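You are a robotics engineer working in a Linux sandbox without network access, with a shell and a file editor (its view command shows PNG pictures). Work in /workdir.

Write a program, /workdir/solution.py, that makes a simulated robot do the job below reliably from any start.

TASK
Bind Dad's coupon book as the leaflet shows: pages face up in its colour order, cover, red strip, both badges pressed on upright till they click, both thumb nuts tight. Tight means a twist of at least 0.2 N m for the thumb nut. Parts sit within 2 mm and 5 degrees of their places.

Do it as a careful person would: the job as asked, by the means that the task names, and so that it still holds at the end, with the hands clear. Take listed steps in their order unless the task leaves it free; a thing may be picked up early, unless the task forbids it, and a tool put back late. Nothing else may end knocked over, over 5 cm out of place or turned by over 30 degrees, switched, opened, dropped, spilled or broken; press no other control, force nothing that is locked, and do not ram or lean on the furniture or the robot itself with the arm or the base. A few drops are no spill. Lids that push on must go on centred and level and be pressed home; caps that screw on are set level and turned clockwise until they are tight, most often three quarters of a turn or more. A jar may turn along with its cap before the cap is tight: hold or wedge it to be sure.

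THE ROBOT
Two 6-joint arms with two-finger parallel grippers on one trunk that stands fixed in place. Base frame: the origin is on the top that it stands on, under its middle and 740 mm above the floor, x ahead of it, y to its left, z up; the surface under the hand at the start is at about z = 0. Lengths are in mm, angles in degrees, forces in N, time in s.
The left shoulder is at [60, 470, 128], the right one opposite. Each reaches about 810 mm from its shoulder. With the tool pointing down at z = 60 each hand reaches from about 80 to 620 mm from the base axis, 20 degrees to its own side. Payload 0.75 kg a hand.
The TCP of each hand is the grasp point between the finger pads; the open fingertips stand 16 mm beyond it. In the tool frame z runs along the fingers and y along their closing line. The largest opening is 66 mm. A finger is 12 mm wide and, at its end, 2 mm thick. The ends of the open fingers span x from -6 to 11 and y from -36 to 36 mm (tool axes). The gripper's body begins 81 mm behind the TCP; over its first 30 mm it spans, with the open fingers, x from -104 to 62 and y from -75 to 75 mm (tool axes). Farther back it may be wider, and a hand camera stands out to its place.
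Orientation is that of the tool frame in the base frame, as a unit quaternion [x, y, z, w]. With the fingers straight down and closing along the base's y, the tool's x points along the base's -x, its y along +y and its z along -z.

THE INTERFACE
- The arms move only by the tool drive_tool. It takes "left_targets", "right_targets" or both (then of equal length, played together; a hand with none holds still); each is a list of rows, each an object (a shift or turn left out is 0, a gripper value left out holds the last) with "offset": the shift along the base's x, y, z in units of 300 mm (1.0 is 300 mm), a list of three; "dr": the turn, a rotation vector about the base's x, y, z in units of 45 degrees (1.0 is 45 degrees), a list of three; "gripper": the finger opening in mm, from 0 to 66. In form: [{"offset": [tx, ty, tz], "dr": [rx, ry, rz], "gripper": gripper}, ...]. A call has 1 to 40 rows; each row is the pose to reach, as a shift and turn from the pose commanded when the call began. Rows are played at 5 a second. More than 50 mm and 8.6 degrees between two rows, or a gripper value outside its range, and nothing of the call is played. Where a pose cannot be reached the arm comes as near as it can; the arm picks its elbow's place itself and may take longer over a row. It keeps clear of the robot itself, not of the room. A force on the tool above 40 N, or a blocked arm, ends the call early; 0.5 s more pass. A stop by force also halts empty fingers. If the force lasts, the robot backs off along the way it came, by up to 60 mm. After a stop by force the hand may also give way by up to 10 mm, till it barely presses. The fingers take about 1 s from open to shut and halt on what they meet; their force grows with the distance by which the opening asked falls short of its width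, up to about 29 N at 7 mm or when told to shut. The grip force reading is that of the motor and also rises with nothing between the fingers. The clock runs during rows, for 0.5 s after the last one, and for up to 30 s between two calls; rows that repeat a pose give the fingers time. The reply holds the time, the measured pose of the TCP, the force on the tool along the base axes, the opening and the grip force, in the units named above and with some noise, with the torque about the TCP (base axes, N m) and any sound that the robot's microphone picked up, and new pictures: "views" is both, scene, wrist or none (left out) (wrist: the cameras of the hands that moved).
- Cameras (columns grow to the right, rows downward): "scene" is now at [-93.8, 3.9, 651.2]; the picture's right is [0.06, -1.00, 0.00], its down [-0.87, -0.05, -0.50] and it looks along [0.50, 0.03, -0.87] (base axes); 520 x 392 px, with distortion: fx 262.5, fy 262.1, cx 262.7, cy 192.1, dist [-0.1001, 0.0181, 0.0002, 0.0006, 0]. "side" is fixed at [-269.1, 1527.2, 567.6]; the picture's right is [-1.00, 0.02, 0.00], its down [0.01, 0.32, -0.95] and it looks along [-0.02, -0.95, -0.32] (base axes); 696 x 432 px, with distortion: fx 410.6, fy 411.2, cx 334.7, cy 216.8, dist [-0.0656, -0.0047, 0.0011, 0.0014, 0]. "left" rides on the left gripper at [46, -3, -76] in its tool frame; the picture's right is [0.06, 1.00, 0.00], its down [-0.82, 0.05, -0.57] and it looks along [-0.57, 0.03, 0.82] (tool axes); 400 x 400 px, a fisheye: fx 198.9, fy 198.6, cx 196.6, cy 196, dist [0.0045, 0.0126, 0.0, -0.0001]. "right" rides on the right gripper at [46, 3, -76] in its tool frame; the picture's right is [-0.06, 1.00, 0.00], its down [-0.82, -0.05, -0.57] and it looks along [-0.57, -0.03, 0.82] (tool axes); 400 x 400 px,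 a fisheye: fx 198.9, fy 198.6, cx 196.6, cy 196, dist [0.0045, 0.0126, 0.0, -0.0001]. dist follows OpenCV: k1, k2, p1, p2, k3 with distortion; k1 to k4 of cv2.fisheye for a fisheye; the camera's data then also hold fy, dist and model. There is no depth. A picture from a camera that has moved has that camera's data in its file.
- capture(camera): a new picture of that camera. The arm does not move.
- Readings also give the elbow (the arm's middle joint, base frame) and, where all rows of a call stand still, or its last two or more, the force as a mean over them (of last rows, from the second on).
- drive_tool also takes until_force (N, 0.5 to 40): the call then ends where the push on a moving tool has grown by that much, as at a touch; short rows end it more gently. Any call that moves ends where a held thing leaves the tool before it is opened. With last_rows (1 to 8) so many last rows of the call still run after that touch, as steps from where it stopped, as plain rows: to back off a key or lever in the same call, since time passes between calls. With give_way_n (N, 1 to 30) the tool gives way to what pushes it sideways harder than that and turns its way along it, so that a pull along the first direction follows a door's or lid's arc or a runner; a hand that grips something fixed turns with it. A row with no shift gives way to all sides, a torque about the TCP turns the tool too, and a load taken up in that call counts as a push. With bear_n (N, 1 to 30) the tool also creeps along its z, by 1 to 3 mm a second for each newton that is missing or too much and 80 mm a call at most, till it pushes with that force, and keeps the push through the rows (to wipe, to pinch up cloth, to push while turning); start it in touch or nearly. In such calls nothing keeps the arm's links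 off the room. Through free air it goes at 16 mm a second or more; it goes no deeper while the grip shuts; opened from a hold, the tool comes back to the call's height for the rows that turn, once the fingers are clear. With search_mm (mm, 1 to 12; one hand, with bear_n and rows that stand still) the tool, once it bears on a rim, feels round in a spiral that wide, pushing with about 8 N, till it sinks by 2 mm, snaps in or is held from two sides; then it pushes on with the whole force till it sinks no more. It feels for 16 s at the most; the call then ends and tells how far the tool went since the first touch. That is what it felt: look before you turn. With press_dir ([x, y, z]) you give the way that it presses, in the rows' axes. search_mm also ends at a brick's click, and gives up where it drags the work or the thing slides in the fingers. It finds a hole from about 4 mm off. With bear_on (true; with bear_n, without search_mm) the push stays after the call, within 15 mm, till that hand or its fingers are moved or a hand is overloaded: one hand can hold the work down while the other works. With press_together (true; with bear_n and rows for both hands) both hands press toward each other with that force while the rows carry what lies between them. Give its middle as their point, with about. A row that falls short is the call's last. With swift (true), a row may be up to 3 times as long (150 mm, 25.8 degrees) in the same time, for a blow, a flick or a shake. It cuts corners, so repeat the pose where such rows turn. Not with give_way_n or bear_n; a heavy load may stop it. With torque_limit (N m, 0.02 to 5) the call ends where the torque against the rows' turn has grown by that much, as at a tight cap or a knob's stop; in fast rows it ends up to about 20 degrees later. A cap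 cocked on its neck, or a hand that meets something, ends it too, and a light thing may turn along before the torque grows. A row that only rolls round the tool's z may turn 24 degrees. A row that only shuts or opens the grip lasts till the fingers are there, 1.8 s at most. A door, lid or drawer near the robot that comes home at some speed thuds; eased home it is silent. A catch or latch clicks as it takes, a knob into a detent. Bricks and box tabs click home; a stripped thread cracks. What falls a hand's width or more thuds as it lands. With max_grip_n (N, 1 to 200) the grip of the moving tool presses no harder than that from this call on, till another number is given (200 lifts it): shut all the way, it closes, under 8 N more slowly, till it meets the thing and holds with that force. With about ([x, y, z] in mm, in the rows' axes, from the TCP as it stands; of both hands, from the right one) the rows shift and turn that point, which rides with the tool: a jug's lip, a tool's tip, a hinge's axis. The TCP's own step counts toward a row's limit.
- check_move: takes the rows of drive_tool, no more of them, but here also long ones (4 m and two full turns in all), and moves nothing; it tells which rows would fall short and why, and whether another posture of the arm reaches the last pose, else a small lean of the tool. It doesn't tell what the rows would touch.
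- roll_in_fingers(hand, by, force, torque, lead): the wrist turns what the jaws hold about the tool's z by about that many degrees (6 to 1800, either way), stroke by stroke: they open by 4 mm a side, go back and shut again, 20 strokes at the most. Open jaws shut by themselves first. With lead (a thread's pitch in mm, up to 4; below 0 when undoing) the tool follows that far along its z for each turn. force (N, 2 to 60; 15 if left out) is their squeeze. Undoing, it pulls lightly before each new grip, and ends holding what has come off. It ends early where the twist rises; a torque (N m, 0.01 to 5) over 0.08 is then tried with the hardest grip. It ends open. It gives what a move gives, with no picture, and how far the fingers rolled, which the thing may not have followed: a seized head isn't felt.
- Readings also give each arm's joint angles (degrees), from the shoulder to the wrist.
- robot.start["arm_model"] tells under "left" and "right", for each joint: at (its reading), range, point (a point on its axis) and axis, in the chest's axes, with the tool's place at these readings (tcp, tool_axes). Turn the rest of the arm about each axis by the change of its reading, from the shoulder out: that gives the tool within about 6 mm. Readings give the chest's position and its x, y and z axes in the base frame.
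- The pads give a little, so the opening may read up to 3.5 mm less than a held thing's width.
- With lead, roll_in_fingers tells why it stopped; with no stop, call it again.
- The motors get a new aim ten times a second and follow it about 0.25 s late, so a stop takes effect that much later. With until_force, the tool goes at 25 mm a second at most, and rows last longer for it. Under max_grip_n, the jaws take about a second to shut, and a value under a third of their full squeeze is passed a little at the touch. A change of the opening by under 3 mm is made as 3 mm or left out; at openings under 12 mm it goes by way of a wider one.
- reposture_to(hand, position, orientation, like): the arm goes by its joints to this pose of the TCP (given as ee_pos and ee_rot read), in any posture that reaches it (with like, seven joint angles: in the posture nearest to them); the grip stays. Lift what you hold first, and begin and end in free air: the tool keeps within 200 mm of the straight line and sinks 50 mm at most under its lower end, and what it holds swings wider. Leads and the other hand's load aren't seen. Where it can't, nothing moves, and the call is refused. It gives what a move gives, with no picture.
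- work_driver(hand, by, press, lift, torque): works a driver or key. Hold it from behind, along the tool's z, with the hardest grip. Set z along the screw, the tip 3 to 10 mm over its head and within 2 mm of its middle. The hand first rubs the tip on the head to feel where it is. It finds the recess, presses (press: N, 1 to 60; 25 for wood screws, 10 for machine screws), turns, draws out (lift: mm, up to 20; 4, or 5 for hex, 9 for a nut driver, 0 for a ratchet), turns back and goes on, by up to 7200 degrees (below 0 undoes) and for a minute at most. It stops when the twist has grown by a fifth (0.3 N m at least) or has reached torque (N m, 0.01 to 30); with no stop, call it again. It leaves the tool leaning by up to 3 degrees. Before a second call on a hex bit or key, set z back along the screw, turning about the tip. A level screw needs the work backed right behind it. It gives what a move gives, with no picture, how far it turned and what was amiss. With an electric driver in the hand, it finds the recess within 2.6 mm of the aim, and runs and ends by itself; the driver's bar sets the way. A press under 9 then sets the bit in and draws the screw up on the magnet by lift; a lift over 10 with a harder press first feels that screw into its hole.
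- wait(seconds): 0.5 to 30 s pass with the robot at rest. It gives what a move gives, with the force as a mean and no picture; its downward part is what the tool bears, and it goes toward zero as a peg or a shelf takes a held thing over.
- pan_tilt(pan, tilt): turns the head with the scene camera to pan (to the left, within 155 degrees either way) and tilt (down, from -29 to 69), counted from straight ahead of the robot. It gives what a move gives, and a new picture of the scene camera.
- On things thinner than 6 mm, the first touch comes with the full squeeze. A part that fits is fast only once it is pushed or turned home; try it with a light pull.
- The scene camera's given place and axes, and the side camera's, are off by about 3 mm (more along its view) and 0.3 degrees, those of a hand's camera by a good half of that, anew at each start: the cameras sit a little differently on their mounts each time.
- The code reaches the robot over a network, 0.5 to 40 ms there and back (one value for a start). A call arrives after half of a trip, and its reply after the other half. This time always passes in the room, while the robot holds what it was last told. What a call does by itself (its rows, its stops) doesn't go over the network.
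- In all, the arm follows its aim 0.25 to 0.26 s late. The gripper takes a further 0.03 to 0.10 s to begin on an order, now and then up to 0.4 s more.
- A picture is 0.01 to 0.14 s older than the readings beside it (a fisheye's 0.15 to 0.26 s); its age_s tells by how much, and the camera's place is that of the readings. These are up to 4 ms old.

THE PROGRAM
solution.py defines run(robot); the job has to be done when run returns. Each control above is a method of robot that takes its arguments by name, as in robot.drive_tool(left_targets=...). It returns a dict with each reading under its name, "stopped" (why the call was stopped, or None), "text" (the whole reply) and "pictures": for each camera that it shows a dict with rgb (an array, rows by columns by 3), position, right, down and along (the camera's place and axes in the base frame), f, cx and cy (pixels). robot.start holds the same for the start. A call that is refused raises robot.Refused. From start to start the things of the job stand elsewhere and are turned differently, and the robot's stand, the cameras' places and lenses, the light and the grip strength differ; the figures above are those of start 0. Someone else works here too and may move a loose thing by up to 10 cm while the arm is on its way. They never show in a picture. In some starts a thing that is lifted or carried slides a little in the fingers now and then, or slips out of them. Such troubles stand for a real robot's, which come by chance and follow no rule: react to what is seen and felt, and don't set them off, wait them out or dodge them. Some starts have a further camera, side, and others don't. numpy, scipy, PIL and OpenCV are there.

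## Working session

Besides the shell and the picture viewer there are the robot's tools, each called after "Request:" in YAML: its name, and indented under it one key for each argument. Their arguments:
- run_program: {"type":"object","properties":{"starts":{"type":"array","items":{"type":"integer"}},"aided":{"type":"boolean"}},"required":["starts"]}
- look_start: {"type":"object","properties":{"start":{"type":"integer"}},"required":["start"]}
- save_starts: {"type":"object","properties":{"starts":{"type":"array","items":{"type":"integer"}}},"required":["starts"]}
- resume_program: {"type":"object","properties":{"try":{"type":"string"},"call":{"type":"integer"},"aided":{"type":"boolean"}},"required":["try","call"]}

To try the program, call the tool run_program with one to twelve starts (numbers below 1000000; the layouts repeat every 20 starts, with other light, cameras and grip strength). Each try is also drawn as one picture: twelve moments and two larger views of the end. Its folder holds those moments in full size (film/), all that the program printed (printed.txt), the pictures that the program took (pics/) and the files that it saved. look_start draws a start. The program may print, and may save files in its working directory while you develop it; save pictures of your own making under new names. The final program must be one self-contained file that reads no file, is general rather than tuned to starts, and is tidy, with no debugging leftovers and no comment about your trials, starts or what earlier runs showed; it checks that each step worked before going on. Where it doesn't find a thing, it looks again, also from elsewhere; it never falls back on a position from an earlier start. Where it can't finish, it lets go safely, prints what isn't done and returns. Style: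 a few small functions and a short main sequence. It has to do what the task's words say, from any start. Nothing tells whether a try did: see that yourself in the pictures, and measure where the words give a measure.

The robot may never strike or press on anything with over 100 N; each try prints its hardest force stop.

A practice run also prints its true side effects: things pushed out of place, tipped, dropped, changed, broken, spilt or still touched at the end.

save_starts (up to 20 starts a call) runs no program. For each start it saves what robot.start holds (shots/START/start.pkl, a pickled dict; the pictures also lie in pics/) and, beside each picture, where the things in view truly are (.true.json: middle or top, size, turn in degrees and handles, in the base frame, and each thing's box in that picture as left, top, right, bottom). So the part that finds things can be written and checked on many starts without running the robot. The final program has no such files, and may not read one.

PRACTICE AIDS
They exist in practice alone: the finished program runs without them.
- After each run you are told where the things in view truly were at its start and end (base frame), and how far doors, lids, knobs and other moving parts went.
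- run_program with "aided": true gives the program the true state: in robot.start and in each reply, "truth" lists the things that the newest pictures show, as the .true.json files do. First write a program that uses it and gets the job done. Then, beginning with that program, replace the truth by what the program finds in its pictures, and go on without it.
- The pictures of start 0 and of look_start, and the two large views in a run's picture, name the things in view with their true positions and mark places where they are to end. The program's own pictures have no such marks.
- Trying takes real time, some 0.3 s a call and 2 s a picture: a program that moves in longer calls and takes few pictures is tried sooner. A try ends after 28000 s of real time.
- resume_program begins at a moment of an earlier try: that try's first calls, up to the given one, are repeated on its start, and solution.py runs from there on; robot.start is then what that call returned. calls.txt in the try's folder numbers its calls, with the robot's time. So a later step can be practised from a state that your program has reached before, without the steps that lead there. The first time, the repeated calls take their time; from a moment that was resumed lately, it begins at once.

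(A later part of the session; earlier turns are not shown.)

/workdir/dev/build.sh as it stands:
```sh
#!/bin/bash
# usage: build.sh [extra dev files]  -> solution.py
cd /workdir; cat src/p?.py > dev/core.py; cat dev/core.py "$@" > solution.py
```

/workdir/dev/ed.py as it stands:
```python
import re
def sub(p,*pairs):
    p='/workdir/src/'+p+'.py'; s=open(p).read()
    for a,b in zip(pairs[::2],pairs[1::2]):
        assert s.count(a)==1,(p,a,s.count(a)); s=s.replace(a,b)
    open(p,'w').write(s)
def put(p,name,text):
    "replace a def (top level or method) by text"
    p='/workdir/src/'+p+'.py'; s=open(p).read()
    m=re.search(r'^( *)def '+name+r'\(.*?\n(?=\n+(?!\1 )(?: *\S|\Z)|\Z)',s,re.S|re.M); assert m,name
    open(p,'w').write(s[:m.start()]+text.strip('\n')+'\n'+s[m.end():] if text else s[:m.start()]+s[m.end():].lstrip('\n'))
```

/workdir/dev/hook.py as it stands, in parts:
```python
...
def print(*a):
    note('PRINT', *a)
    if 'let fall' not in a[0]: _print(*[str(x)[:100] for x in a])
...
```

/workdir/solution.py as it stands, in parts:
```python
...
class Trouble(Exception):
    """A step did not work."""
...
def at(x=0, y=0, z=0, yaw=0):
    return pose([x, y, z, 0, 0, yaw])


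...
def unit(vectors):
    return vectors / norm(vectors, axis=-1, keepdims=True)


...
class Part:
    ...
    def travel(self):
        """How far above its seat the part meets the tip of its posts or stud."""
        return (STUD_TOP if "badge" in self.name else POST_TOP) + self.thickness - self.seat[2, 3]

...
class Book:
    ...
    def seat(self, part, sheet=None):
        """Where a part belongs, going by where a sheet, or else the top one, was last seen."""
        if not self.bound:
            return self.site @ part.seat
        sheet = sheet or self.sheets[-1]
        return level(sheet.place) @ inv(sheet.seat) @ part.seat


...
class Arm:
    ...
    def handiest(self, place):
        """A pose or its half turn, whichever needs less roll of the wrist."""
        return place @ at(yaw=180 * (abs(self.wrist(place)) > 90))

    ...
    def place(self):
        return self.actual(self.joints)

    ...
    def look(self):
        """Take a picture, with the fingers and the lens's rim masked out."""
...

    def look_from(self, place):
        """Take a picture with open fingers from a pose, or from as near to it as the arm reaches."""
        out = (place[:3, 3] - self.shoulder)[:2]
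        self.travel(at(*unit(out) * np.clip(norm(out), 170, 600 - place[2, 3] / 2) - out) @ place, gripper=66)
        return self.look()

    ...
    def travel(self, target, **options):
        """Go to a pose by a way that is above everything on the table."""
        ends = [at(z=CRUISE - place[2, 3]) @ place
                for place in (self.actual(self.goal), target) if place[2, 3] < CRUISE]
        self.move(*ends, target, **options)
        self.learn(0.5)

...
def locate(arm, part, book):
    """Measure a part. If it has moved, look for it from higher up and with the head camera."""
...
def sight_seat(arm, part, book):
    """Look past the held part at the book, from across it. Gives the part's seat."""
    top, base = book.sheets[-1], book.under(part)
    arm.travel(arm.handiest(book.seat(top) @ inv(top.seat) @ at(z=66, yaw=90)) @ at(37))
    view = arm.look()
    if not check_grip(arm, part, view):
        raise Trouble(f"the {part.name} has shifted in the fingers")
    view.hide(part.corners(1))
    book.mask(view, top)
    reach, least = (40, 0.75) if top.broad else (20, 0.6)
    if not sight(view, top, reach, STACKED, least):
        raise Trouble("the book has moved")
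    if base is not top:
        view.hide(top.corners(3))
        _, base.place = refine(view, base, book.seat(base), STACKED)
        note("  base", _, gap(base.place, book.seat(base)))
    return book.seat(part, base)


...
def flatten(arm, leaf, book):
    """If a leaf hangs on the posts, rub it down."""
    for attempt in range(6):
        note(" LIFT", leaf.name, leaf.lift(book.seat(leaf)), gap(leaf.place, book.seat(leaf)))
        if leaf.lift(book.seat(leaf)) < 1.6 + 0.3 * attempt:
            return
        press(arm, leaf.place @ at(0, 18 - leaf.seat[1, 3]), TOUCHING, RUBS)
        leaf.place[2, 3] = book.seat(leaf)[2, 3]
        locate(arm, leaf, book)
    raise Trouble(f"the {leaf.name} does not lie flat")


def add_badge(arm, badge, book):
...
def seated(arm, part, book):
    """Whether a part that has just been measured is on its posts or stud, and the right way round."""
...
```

```bash
cd /workdir && sed -n 533,552p runs/043_start113/notes.txt | cut -c1-200; echo ...; sed -n 581,966p runs/043_start113/notes.txt | grep -E "LIFT|measured|PROBE|PRINT|bear|=====" | cut -c1-170
```

```text
467 ===== white page right 953.6
470   see white page 0.92 0.97 [234.7  -14.41  27.16  -0.3   -0.42 179.2 ] [ 2.11  0.2   6.16  0.27 -0.19 -0.93]
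470   see white page 0.92 0.97 [234.7  -14.42  27.15  -0.3   -0.45 179.2 ] [ 2.11  0.2   6.15  0.29 -0.19 -0.93]
470   see white page 0.88 0.68 [221.51 -12.45  37.09 -22.5   29.38 167.86] [-11.08   2.17  16.09 -19.69 -15.11  -8.3 ]
470   see white page 0.9 0.97 [234.7  -14.52  27.12  -0.37  -2.18 179.2 ] [ 2.11  0.1   6.12  1.4  -0.23 -0.91]
472   see white page 0.9 0.97 [235.05 -14.24  27.85   0.45   0.06 179.07] [ 0.35  0.17  0.7  -0.04  0.29 -0.13]
472   see white page 0.9 0.97 [235.05 -14.24  27.85   0.45   0.06 179.07] [ 0.35  0.17  0.7  -0.04  0.29 -0.13]
472   see white page 0.9 0.97 [235.14 -14.08  27.97   0.67   2.6  179.04] [ 0.43  0.33  0.81 -1.66  0.44 -0.15]
472   see white page 0.89 0.62 [239.23 -20.69  37.37  13.14 -50.22 166.03] [ 4.53 -6.28 10.21 33.62  8.55 -5.36]
472  measured white page 0.97 [234.8  -14.33  27.37] 179.13 [-0.14 -0.03]
472   facing [[76.53, 91.52], [21.27, 14.28]]
472 TRUTH white page False [234.8  -14.33  27.37] [[[225.0, -11.0, 24.0], 0, 180.0]]
472  SEATED? white page [ 3.86  0.76  0.97  0.    0.   -1.01]
473   covers -1.0
473  SEATED? white page [ 3.86  0.76  0.97  0.    0.   -1.01]
474   covers -1.0
474  LIFT white page 0.97 [ 3.86  0.76  0.97  0.    0.   -1.01]
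474 CHECKPOINT 7
474 ===== cover right 1031.2
476   see cover 0.86 1.0 [ 348.08 -322.98   21.37   -0.35    0.26  -91.26] [-1.92  1.02  0.37 -0.06  0.38 -1.26]
...
499 ===== cover right 1083.9
503  measured cover 0.87 [234.31 -13.25  40.05] 178.12 [-0.14 23.9 ]
505  LIFT cover 18.26 [ -0.81   0.64   9.81 -24.65   0.42  -1.17]
512    bear 11 [2.1, 4.4, 14.0] [234.46 -29.55  45.3 ]
518  measured cover 0.92 [234.49 -15.54  41.14] 177.81 [ 5.28 14.31]
518  LIFT cover 20.05 [ -0.62  -1.64  10.9  -14.38   5.63  -0.78]
523    bear 11 [1.8, 3.6, 14.5] [234.15 -34.06  44.37]
529  measured cover 0.92 [233.47 -18.66  41.16] 177.5 [ 5.43 14.16]
529  LIFT cover 20.13 [ -1.64  -4.77  10.92 -14.21   5.81  -1.08]
534    bear 11 [-0.8, 0.3, 9.4] [233.28 -37.1   44.58]
540  measured cover 0.96 [233.11 -20.72  41.72] 177.03 [8.3  8.26]
540  LIFT cover 20.88 [-2.01 -6.83 11.47 -8.1   8.58 -1.62]
546    bear 11 [-0.2, 0.7, 11.5] [232.74 -38.19  44.28]
552  measured cover 0.92 [231.99 -23.29  41.51] 177.1 [8.49 6.41]
552  LIFT cover 20.17 [-3.12 -9.39 11.27 -6.21  8.71 -1.69]
557    bear 11 [0.1, 2.6, 10.6] [232.29 -41.38  44.04]
563  measured cover 0.95 [231.05 -26.24  41.76] 177.26 [10.35  2.4 ]
563  LIFT cover 20.49 [ -4.07 -12.35  11.52  -2.12  10.48  -1.78]
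571    bear 11 [2.4, 5.2, 10.3] [230.83 -43.48  44.33]
577  measured cover 0.96 [230.82 -26.15  41.48] 177.15 [7.98 8.94]
577 PRINT cover: the cover does not lie flat
577 ===== cover right 1253.1
581  measured cover 0.95 [230.96 -26.2   41.96] 177.07 [7.88 9.23]
599  PROBE cover -0.79 [ 0.86  0.1  -0.84  0.02 -0.08 -0.31]
612  PROBE cover -1.77 [ 0.23  0.45 -2.66 -0.32  0.98  0.15]
621  PROBE cover -6.04 [-0.24  0.12 -6.25 -0.39  0.1  -0.12]
628  measured cover 0.89 [231.13 -27.22  28.3 ] 178.69 [-0.18  1.58]
629  LIFT cover -1.79 [ 0.32 -0.29 -1.79  0.    0.   -0.1 ]
629 ===== strip right 1359.0
633  measured strip 1.0 [ 350.22 -216.7    23.56] -1.29 [-0.01  1.04]
637  measured cover 0.93 [231.48 -27.24  28.6 ] 178.76 [0.54 1.05]
653 PRINT strip: let fall
655 ===== strip right 1410.5
659  measured strip 0.32 [230.61 -44.86  29.33] 176.09 [-0.29  0.62]
661  measured strip 0.34 [233.98 -43.41  74.65] 179.52 [0.88 1.18]
663  measured strip 0.4 [233.81 -43.25  72.32] 178.9 [0.26 0.76]
671  measured strip 0.23 [238.29 -40.34   6.5 ] -3.33 [-1.81  0.62]
673  measured strip 0.42 [237.29 -38.42   5.89] -1.55 [0.6  0.95]
683  measured strip 0.56 [234.85 -31.81   9.8 ] -1.68 [ 2.22 -0.57]
689  measured strip 0.27 [197.62 -42.48  82.44] -1.0 [-4.08  3.26]
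691  measured strip 0.38 [230.93 -45.54  65.38] -2.04 [-23.55   0.52]
693  measured strip 0.38 [230.93 -45.54  65.4 ] -2.04 [-23.55   0.52]
699  measured strip 0.48 [231.82 -38.18  22.02] -1.59 [ 1.87 -0.84]
701  measured strip 0.5 [239.01 -36.79  -8.47] -2.05 [ 2.16 -1.57]
703  measured strip 0.75 [226.9  -44.48  42.43] -1.48 [-0.21  0.26]
705  LIFT strip 8.93 [ -3.6    2.55   8.93   0.     0.   179.83]
710    bear 11 [-1.7, -2.4, 2.5] [226.59 -50.77  34.15]
718  measured strip 0.84 [229.25 -44.22  34.49] -1.64 [-2.08 -1.5 ]
718  LIFT strip 2.62 [ -1.25   2.8    0.99   3.32   2.27 179.65]
724    bear 11 [-0.6, -0.3, 7.6] [228.69 -49.08  29.75]
730  measured strip 0.91 [228.66 -30.44  36.44] -2.75 [-0.05  5.32]
730  LIFT strip 2.94 [ -1.84  16.58   2.94   0.     0.   178.56]
736    bear 11 [0.6, 0.1, 11.2] [229.32 -32.11  36.44]
742  measured strip 0.88 [230.34 -25.31  36.66] -2.39 [0.1  5.45]
742  LIFT strip 3.16 [ -0.16  21.71   3.16   0.     0.   178.92]
748    bear 11 [-0.3, 1.3, 12.6] [230.89 -28.16  36.46]
754  measured strip 0.92 [231.95 -20.    36.83] -1.62 [-0.26  5.76]
754  LIFT strip 3.34 [  1.45  27.02   3.34   0.     0.   179.69]
759    bear 11 [2.1, 8.0, 11.9] [231.97 -22.78  36.35]
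765  measured strip 0.88 [233.12 -15.64  36.71] -1.67 [-0.27  6.51]
765  LIFT strip 3.21 [  2.62  31.38   3.21   0.     0.   179.64]
771    bear 11 [-0.3, -1.6, 10.7] [233.26 -18.09  36.65]
777  measured strip 0.91 [234.5  -11.79  37.55] -1.64 [-0.85  5.84]
777 PRINT strip: the strip does not lie flat
777 ===== strip right 1679.5
781  measured strip 0.87 [234.87 -11.7   37.91] -1.73 [-1.42  5.04]
799  PROBE strip 2.99 [-0.37  1.66  1.85  0.35 -1.47  0.15]
810  PROBE strip -7.0 [ 0.11 -0.77 -7.83  0.1  -1.05  0.06]
817  measured strip 0.99 [233.44 -37.3   39.25] 178.23 [ 0.29 -2.78]
818  LIFT strip 5.92 [ 0.77 -0.98  5.92  0.    0.    0.31]
823    bear 11 [-1.3, -3.0, 11.7] [234.04 -35.97  39.07]
829  measured strip 0.98 [233.18 -37.32  34.85] 178.25 [ 0.67 -1.27]
829  LIFT strip 1.52 [ 0.51 -1.    1.52  0.    0.    0.34]
```

```bash
cd /workdir && python3 - <<'EOF'
import glob,re,numpy as np
for f in sorted(glob.glob('runs/0[2-4]*/notes.txt')):
    seq=[];name=None
    for l in open(f):
        m=re.match(r'\d+\s+LIFT (.*?) (-?[\d.]+) \[(.*)\]',l)
        if m:
            g=np.array(m[3].split(),float); name=m[1]; seq.append((float(m[2]),round(float(np.hypot(*g[:2])),1),round(float(abs((g[5]+90)%180-90)),1)))
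        if '=====' in l:
            if len(seq)>1: print(f.split('/')[1],name,seq)
            seq=[]
EOF
```

```text
029_start22 cover [(6.91, 0.8, 0.2), (-0.66, 1.3, 0.3)]
029_start29 strip [(4.3, 3.5, 0.5), (-0.16, 2.2, 0.3)]
029_start33 red page [(19.78, 1.0, 0.3), (0.48, 0.9, 0.1)]
029_start33 cover [(7.01, 1.7, 0.2), (-0.85, 2.2, 0.2)]
029_start33 strip [(5.05, 2.4, 0.5), (0.39, 2.1, 0.1)]
029_start36 white page [(9.68, 1.0, 0.3), (-0.22, 1.2, 0.7)]
029_start38 cover [(7.05, 0.9, 0.1), (-1.3, 1.1, 0.2)]
029_start39 strip [(4.3, 0.6, 0.2), (-0.06, 0.3, 0.0)]
030_start45 red page [(21.65, 2.5, 0.3), (0.54, 2.1, 0.6)]
030_start46 cover [(6.41, 0.9, 0.1), (-1.11, 2.3, 0.6)]
030_start46 strip [(4.83, 0.2, 0.0), (1.14, 1.4, 0.3)]
030_start47 white page [(10.27, 0.6, 0.1), (-0.12, 2.0, 0.2)]
030_start48 red page [(21.26, 1.8, 0.2), (0.09, 1.2, 0.3)]
030_start50 strip [(4.81, 0.7, 0.1), (0.57, 0.2, 0.0)]
030_start52 orange page [(20.28, 2.1, 0.2), (0.03, 2.1, 0.1)]
030_start53 cover [(6.9, 0.2, 0.1), (-0.76, 3.3, 0.4)]
030_start53 strip [(4.11, 1.3, 0.2), (0.08, 3.8, 0.1)]
030_start55 blue page [(12.6, 1.0, 0.0), (-0.05, 2.3, 0.4)]
030_start55 strip [(4.43, 0.5, 0.2), (0.13, 0.3, 0.2)]
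030_start58 strip [(4.5, 0.3, 0.3), (0.85, 0.6, 0.1)]
031_start60 strip [(4.37, 1.0, 0.8), (-0.16, 1.8, 0.8)]
031_start62 cover [(7.29, 0.5, 0.1), (-0.95, 0.8, 0.3)]
031_start64 red page [(22.8, 2.3, 0.4), (0.92, 1.2, 0.3)]
031_start66 cover [(7.41, 1.0, 0.0), (-0.59, 3.6, 0.5)]
031_start66 strip [(4.45, 0.7, 0.2), (0.34, 3.7, 0.6)]
031_start69 blue page [(14.18, 0.7, 0.2), (0.15, 1.1, 0.1)]
031_start69 white page [(10.87, 1.3, 0.0), (-0.17, 1.4, 0.1)]
031_start79 red page [(21.37, 2.3, 0.4), (0.89, 1.9, 0.3)]
031_start79 white page [(10.88, 1.0, 0.1), (-0.12, 1.0, 0.1)]
031_start79 cover [(7.26, 0.9, 0.2), (-0.68, 3.4, 1.1)]
031_start79 strip [(5.29, 3.6, 0.5), (0.73, 3.3, 1.3)]
034_start69 strip [(3.84, 0.3, 0.2), (-0.4, 1.3, 0.2)]
034_start80 white page [(10.43, 1.1, 0.5), (0.01, 1.1, 0.0)]
034_start87 red page [(24.04, 1.4, 0.1), (0.35, 0.8, 0.1)]
034_start87 strip [(4.74, 0.3, 0.3), (0.26, 0.2, 0.2)]
034_start89 cover [(6.99, 1.0, 0.2), (-0.46, 1.0, 0.3)]
034_start92 red page [(22.19, 2.1, 0.5), (1.0, 1.7, 0.1)]
034_start92 strip [(4.17, 1.0, 0.2), (-0.21, 1.1, 0.2)]
034_start93 red page [(25.19, 2.5, 0.1), (-0.13, 1.5, 0.3)]
035_start104 red page [(23.09, 1.1, 0.1), (1.53, 0.5, 0.1)]
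035_start104 white page [(11.31, 1.8, 0.2), (-0.23, 0.5, 0.1)]
035_start104 strip [(2.95, 1.7, 0.3), (2.13, 1.3, 0.3), (0.4, 2.5, 0.5)]
035_start110 strip [(2.39, 2.0, 0.5), (0.06, 3.6, 0.5)]
035_start116 red page [(21.31, 2.7, 0.2), (0.48, 2.4, 0.2)]
035_start116 white page [(1.82, 1.2, 0.0), (0.03, 0.3, 0.8)]
035_start116 strip [(4.09, 0.6, 0.2), (-0.14, 0.6, 0.1)]
035_start119 white page [(10.34, 0.6, 0.0), (0.06, 1.7, 0.2)]
035_start119 strip [(4.33, 0.6, 0.1), (0.51, 0.2, 0.2)]
039_start100 cover [(6.93, 0.7, 0.2), (-1.02, 1.4, 0.2)]
039_start100 strip [(4.79, 1.0, 0.2), (0.22, 1.7, 0.2)]
039_start102 red page [(29.95, 2.0, 0.4), (0.57, 1.1, 0.3)]
039_start107 red page [(21.48, 2.1, 0.1), (0.53, 1.8, 0.0)]
039_start108 cover [(6.81, 1.8, 0.2), (-0.89, 1.5, 0.4)]
039_start108 strip [(4.47, 0.8, 0.1), (0.33, 1.3, 0.1)]
043_start105 strip [(2.23, 2.1, 0.1), (0.09, 1.6, 0.1)]
043_start107 red page [(26.99, 3.8, 0.8), (0.46, 2.8, 0.0)]
043_start112 red page [(23.25, 2.1, 0.2), (0.47, 1.5, 0.2)]
043_start113 cover [(18.26, 1.0, 1.2), (20.05, 1.8, 0.8), (20.13, 5.0, 1.1), (20.88, 7.1, 1.6), (20.17, 9.9, 1.7), (20.49, 13.0, 1.8)]
043_start113 strip [(8.93, 4.4, 0.2), (2.62, 3.1, 0.4), (2.94, 16.7, 1.4), (3.16, 21.7, 1.1), (3.34, 27.1, 0.3), (3.21, 31.5, 0.4)]
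043_start113 strip [(5.92, 1.2, 0.3), (1.52, 1.1, 0.3)]
043_start115 red page [(26.32, 1.7, 0.5), (1.06, 0.7, 0.3)]
043_start115 white page [(10.66, 2.0, 0.5), (-0.06, 1.8, 0.5)]
```

```bash
cd /workdir && PYTHONPATH=$PYTHONPATH:dev python3 - <<'EOF'
from ed import *
put('p3','look_from','''
    def look_from(self, place, gripper=66):
        """Take a picture from a pose, or from as near to it as the arm reaches."""
        out = (place[:3, 3] - self.shoulder)[:2]
        reached = unit(out) * np.clip(norm(out), 170, 600 - place[2, 3] / 2)
        self.travel(at(*reached - out) @ place, gripper=gripper)
        return self.look()
''')
sub('p5','''    arm.travel(arm.handiest(book.seat(top) @ inv(top.seat) @ at(z=66, yaw=90)) @ at(37))
    view = arm.look()
''','''    across = arm.handiest(book.seat(top) @ inv(top.seat) @ at(z=66, yaw=90))
    view = arm.look_from(across @ at(37), gripper=None)
''','''        locate(arm, leaf, book)
    raise Trouble(f"the {leaf.name} does not lie flat")''','''        locate(arm, leaf, book)
        if not seated(arm, leaf, book):
            break
    raise Trouble(f"the {leaf.name} does not lie flat")''')
EOF
dev/final.sh; cp solution.py old/solution_044_final.py; dev/build.sh dev/hook.py
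```

```text
unused def run
unused def __init__
unused def __init__
unused def __init__
unused global run
unused local click_home book
1237 lines, longest 116
```

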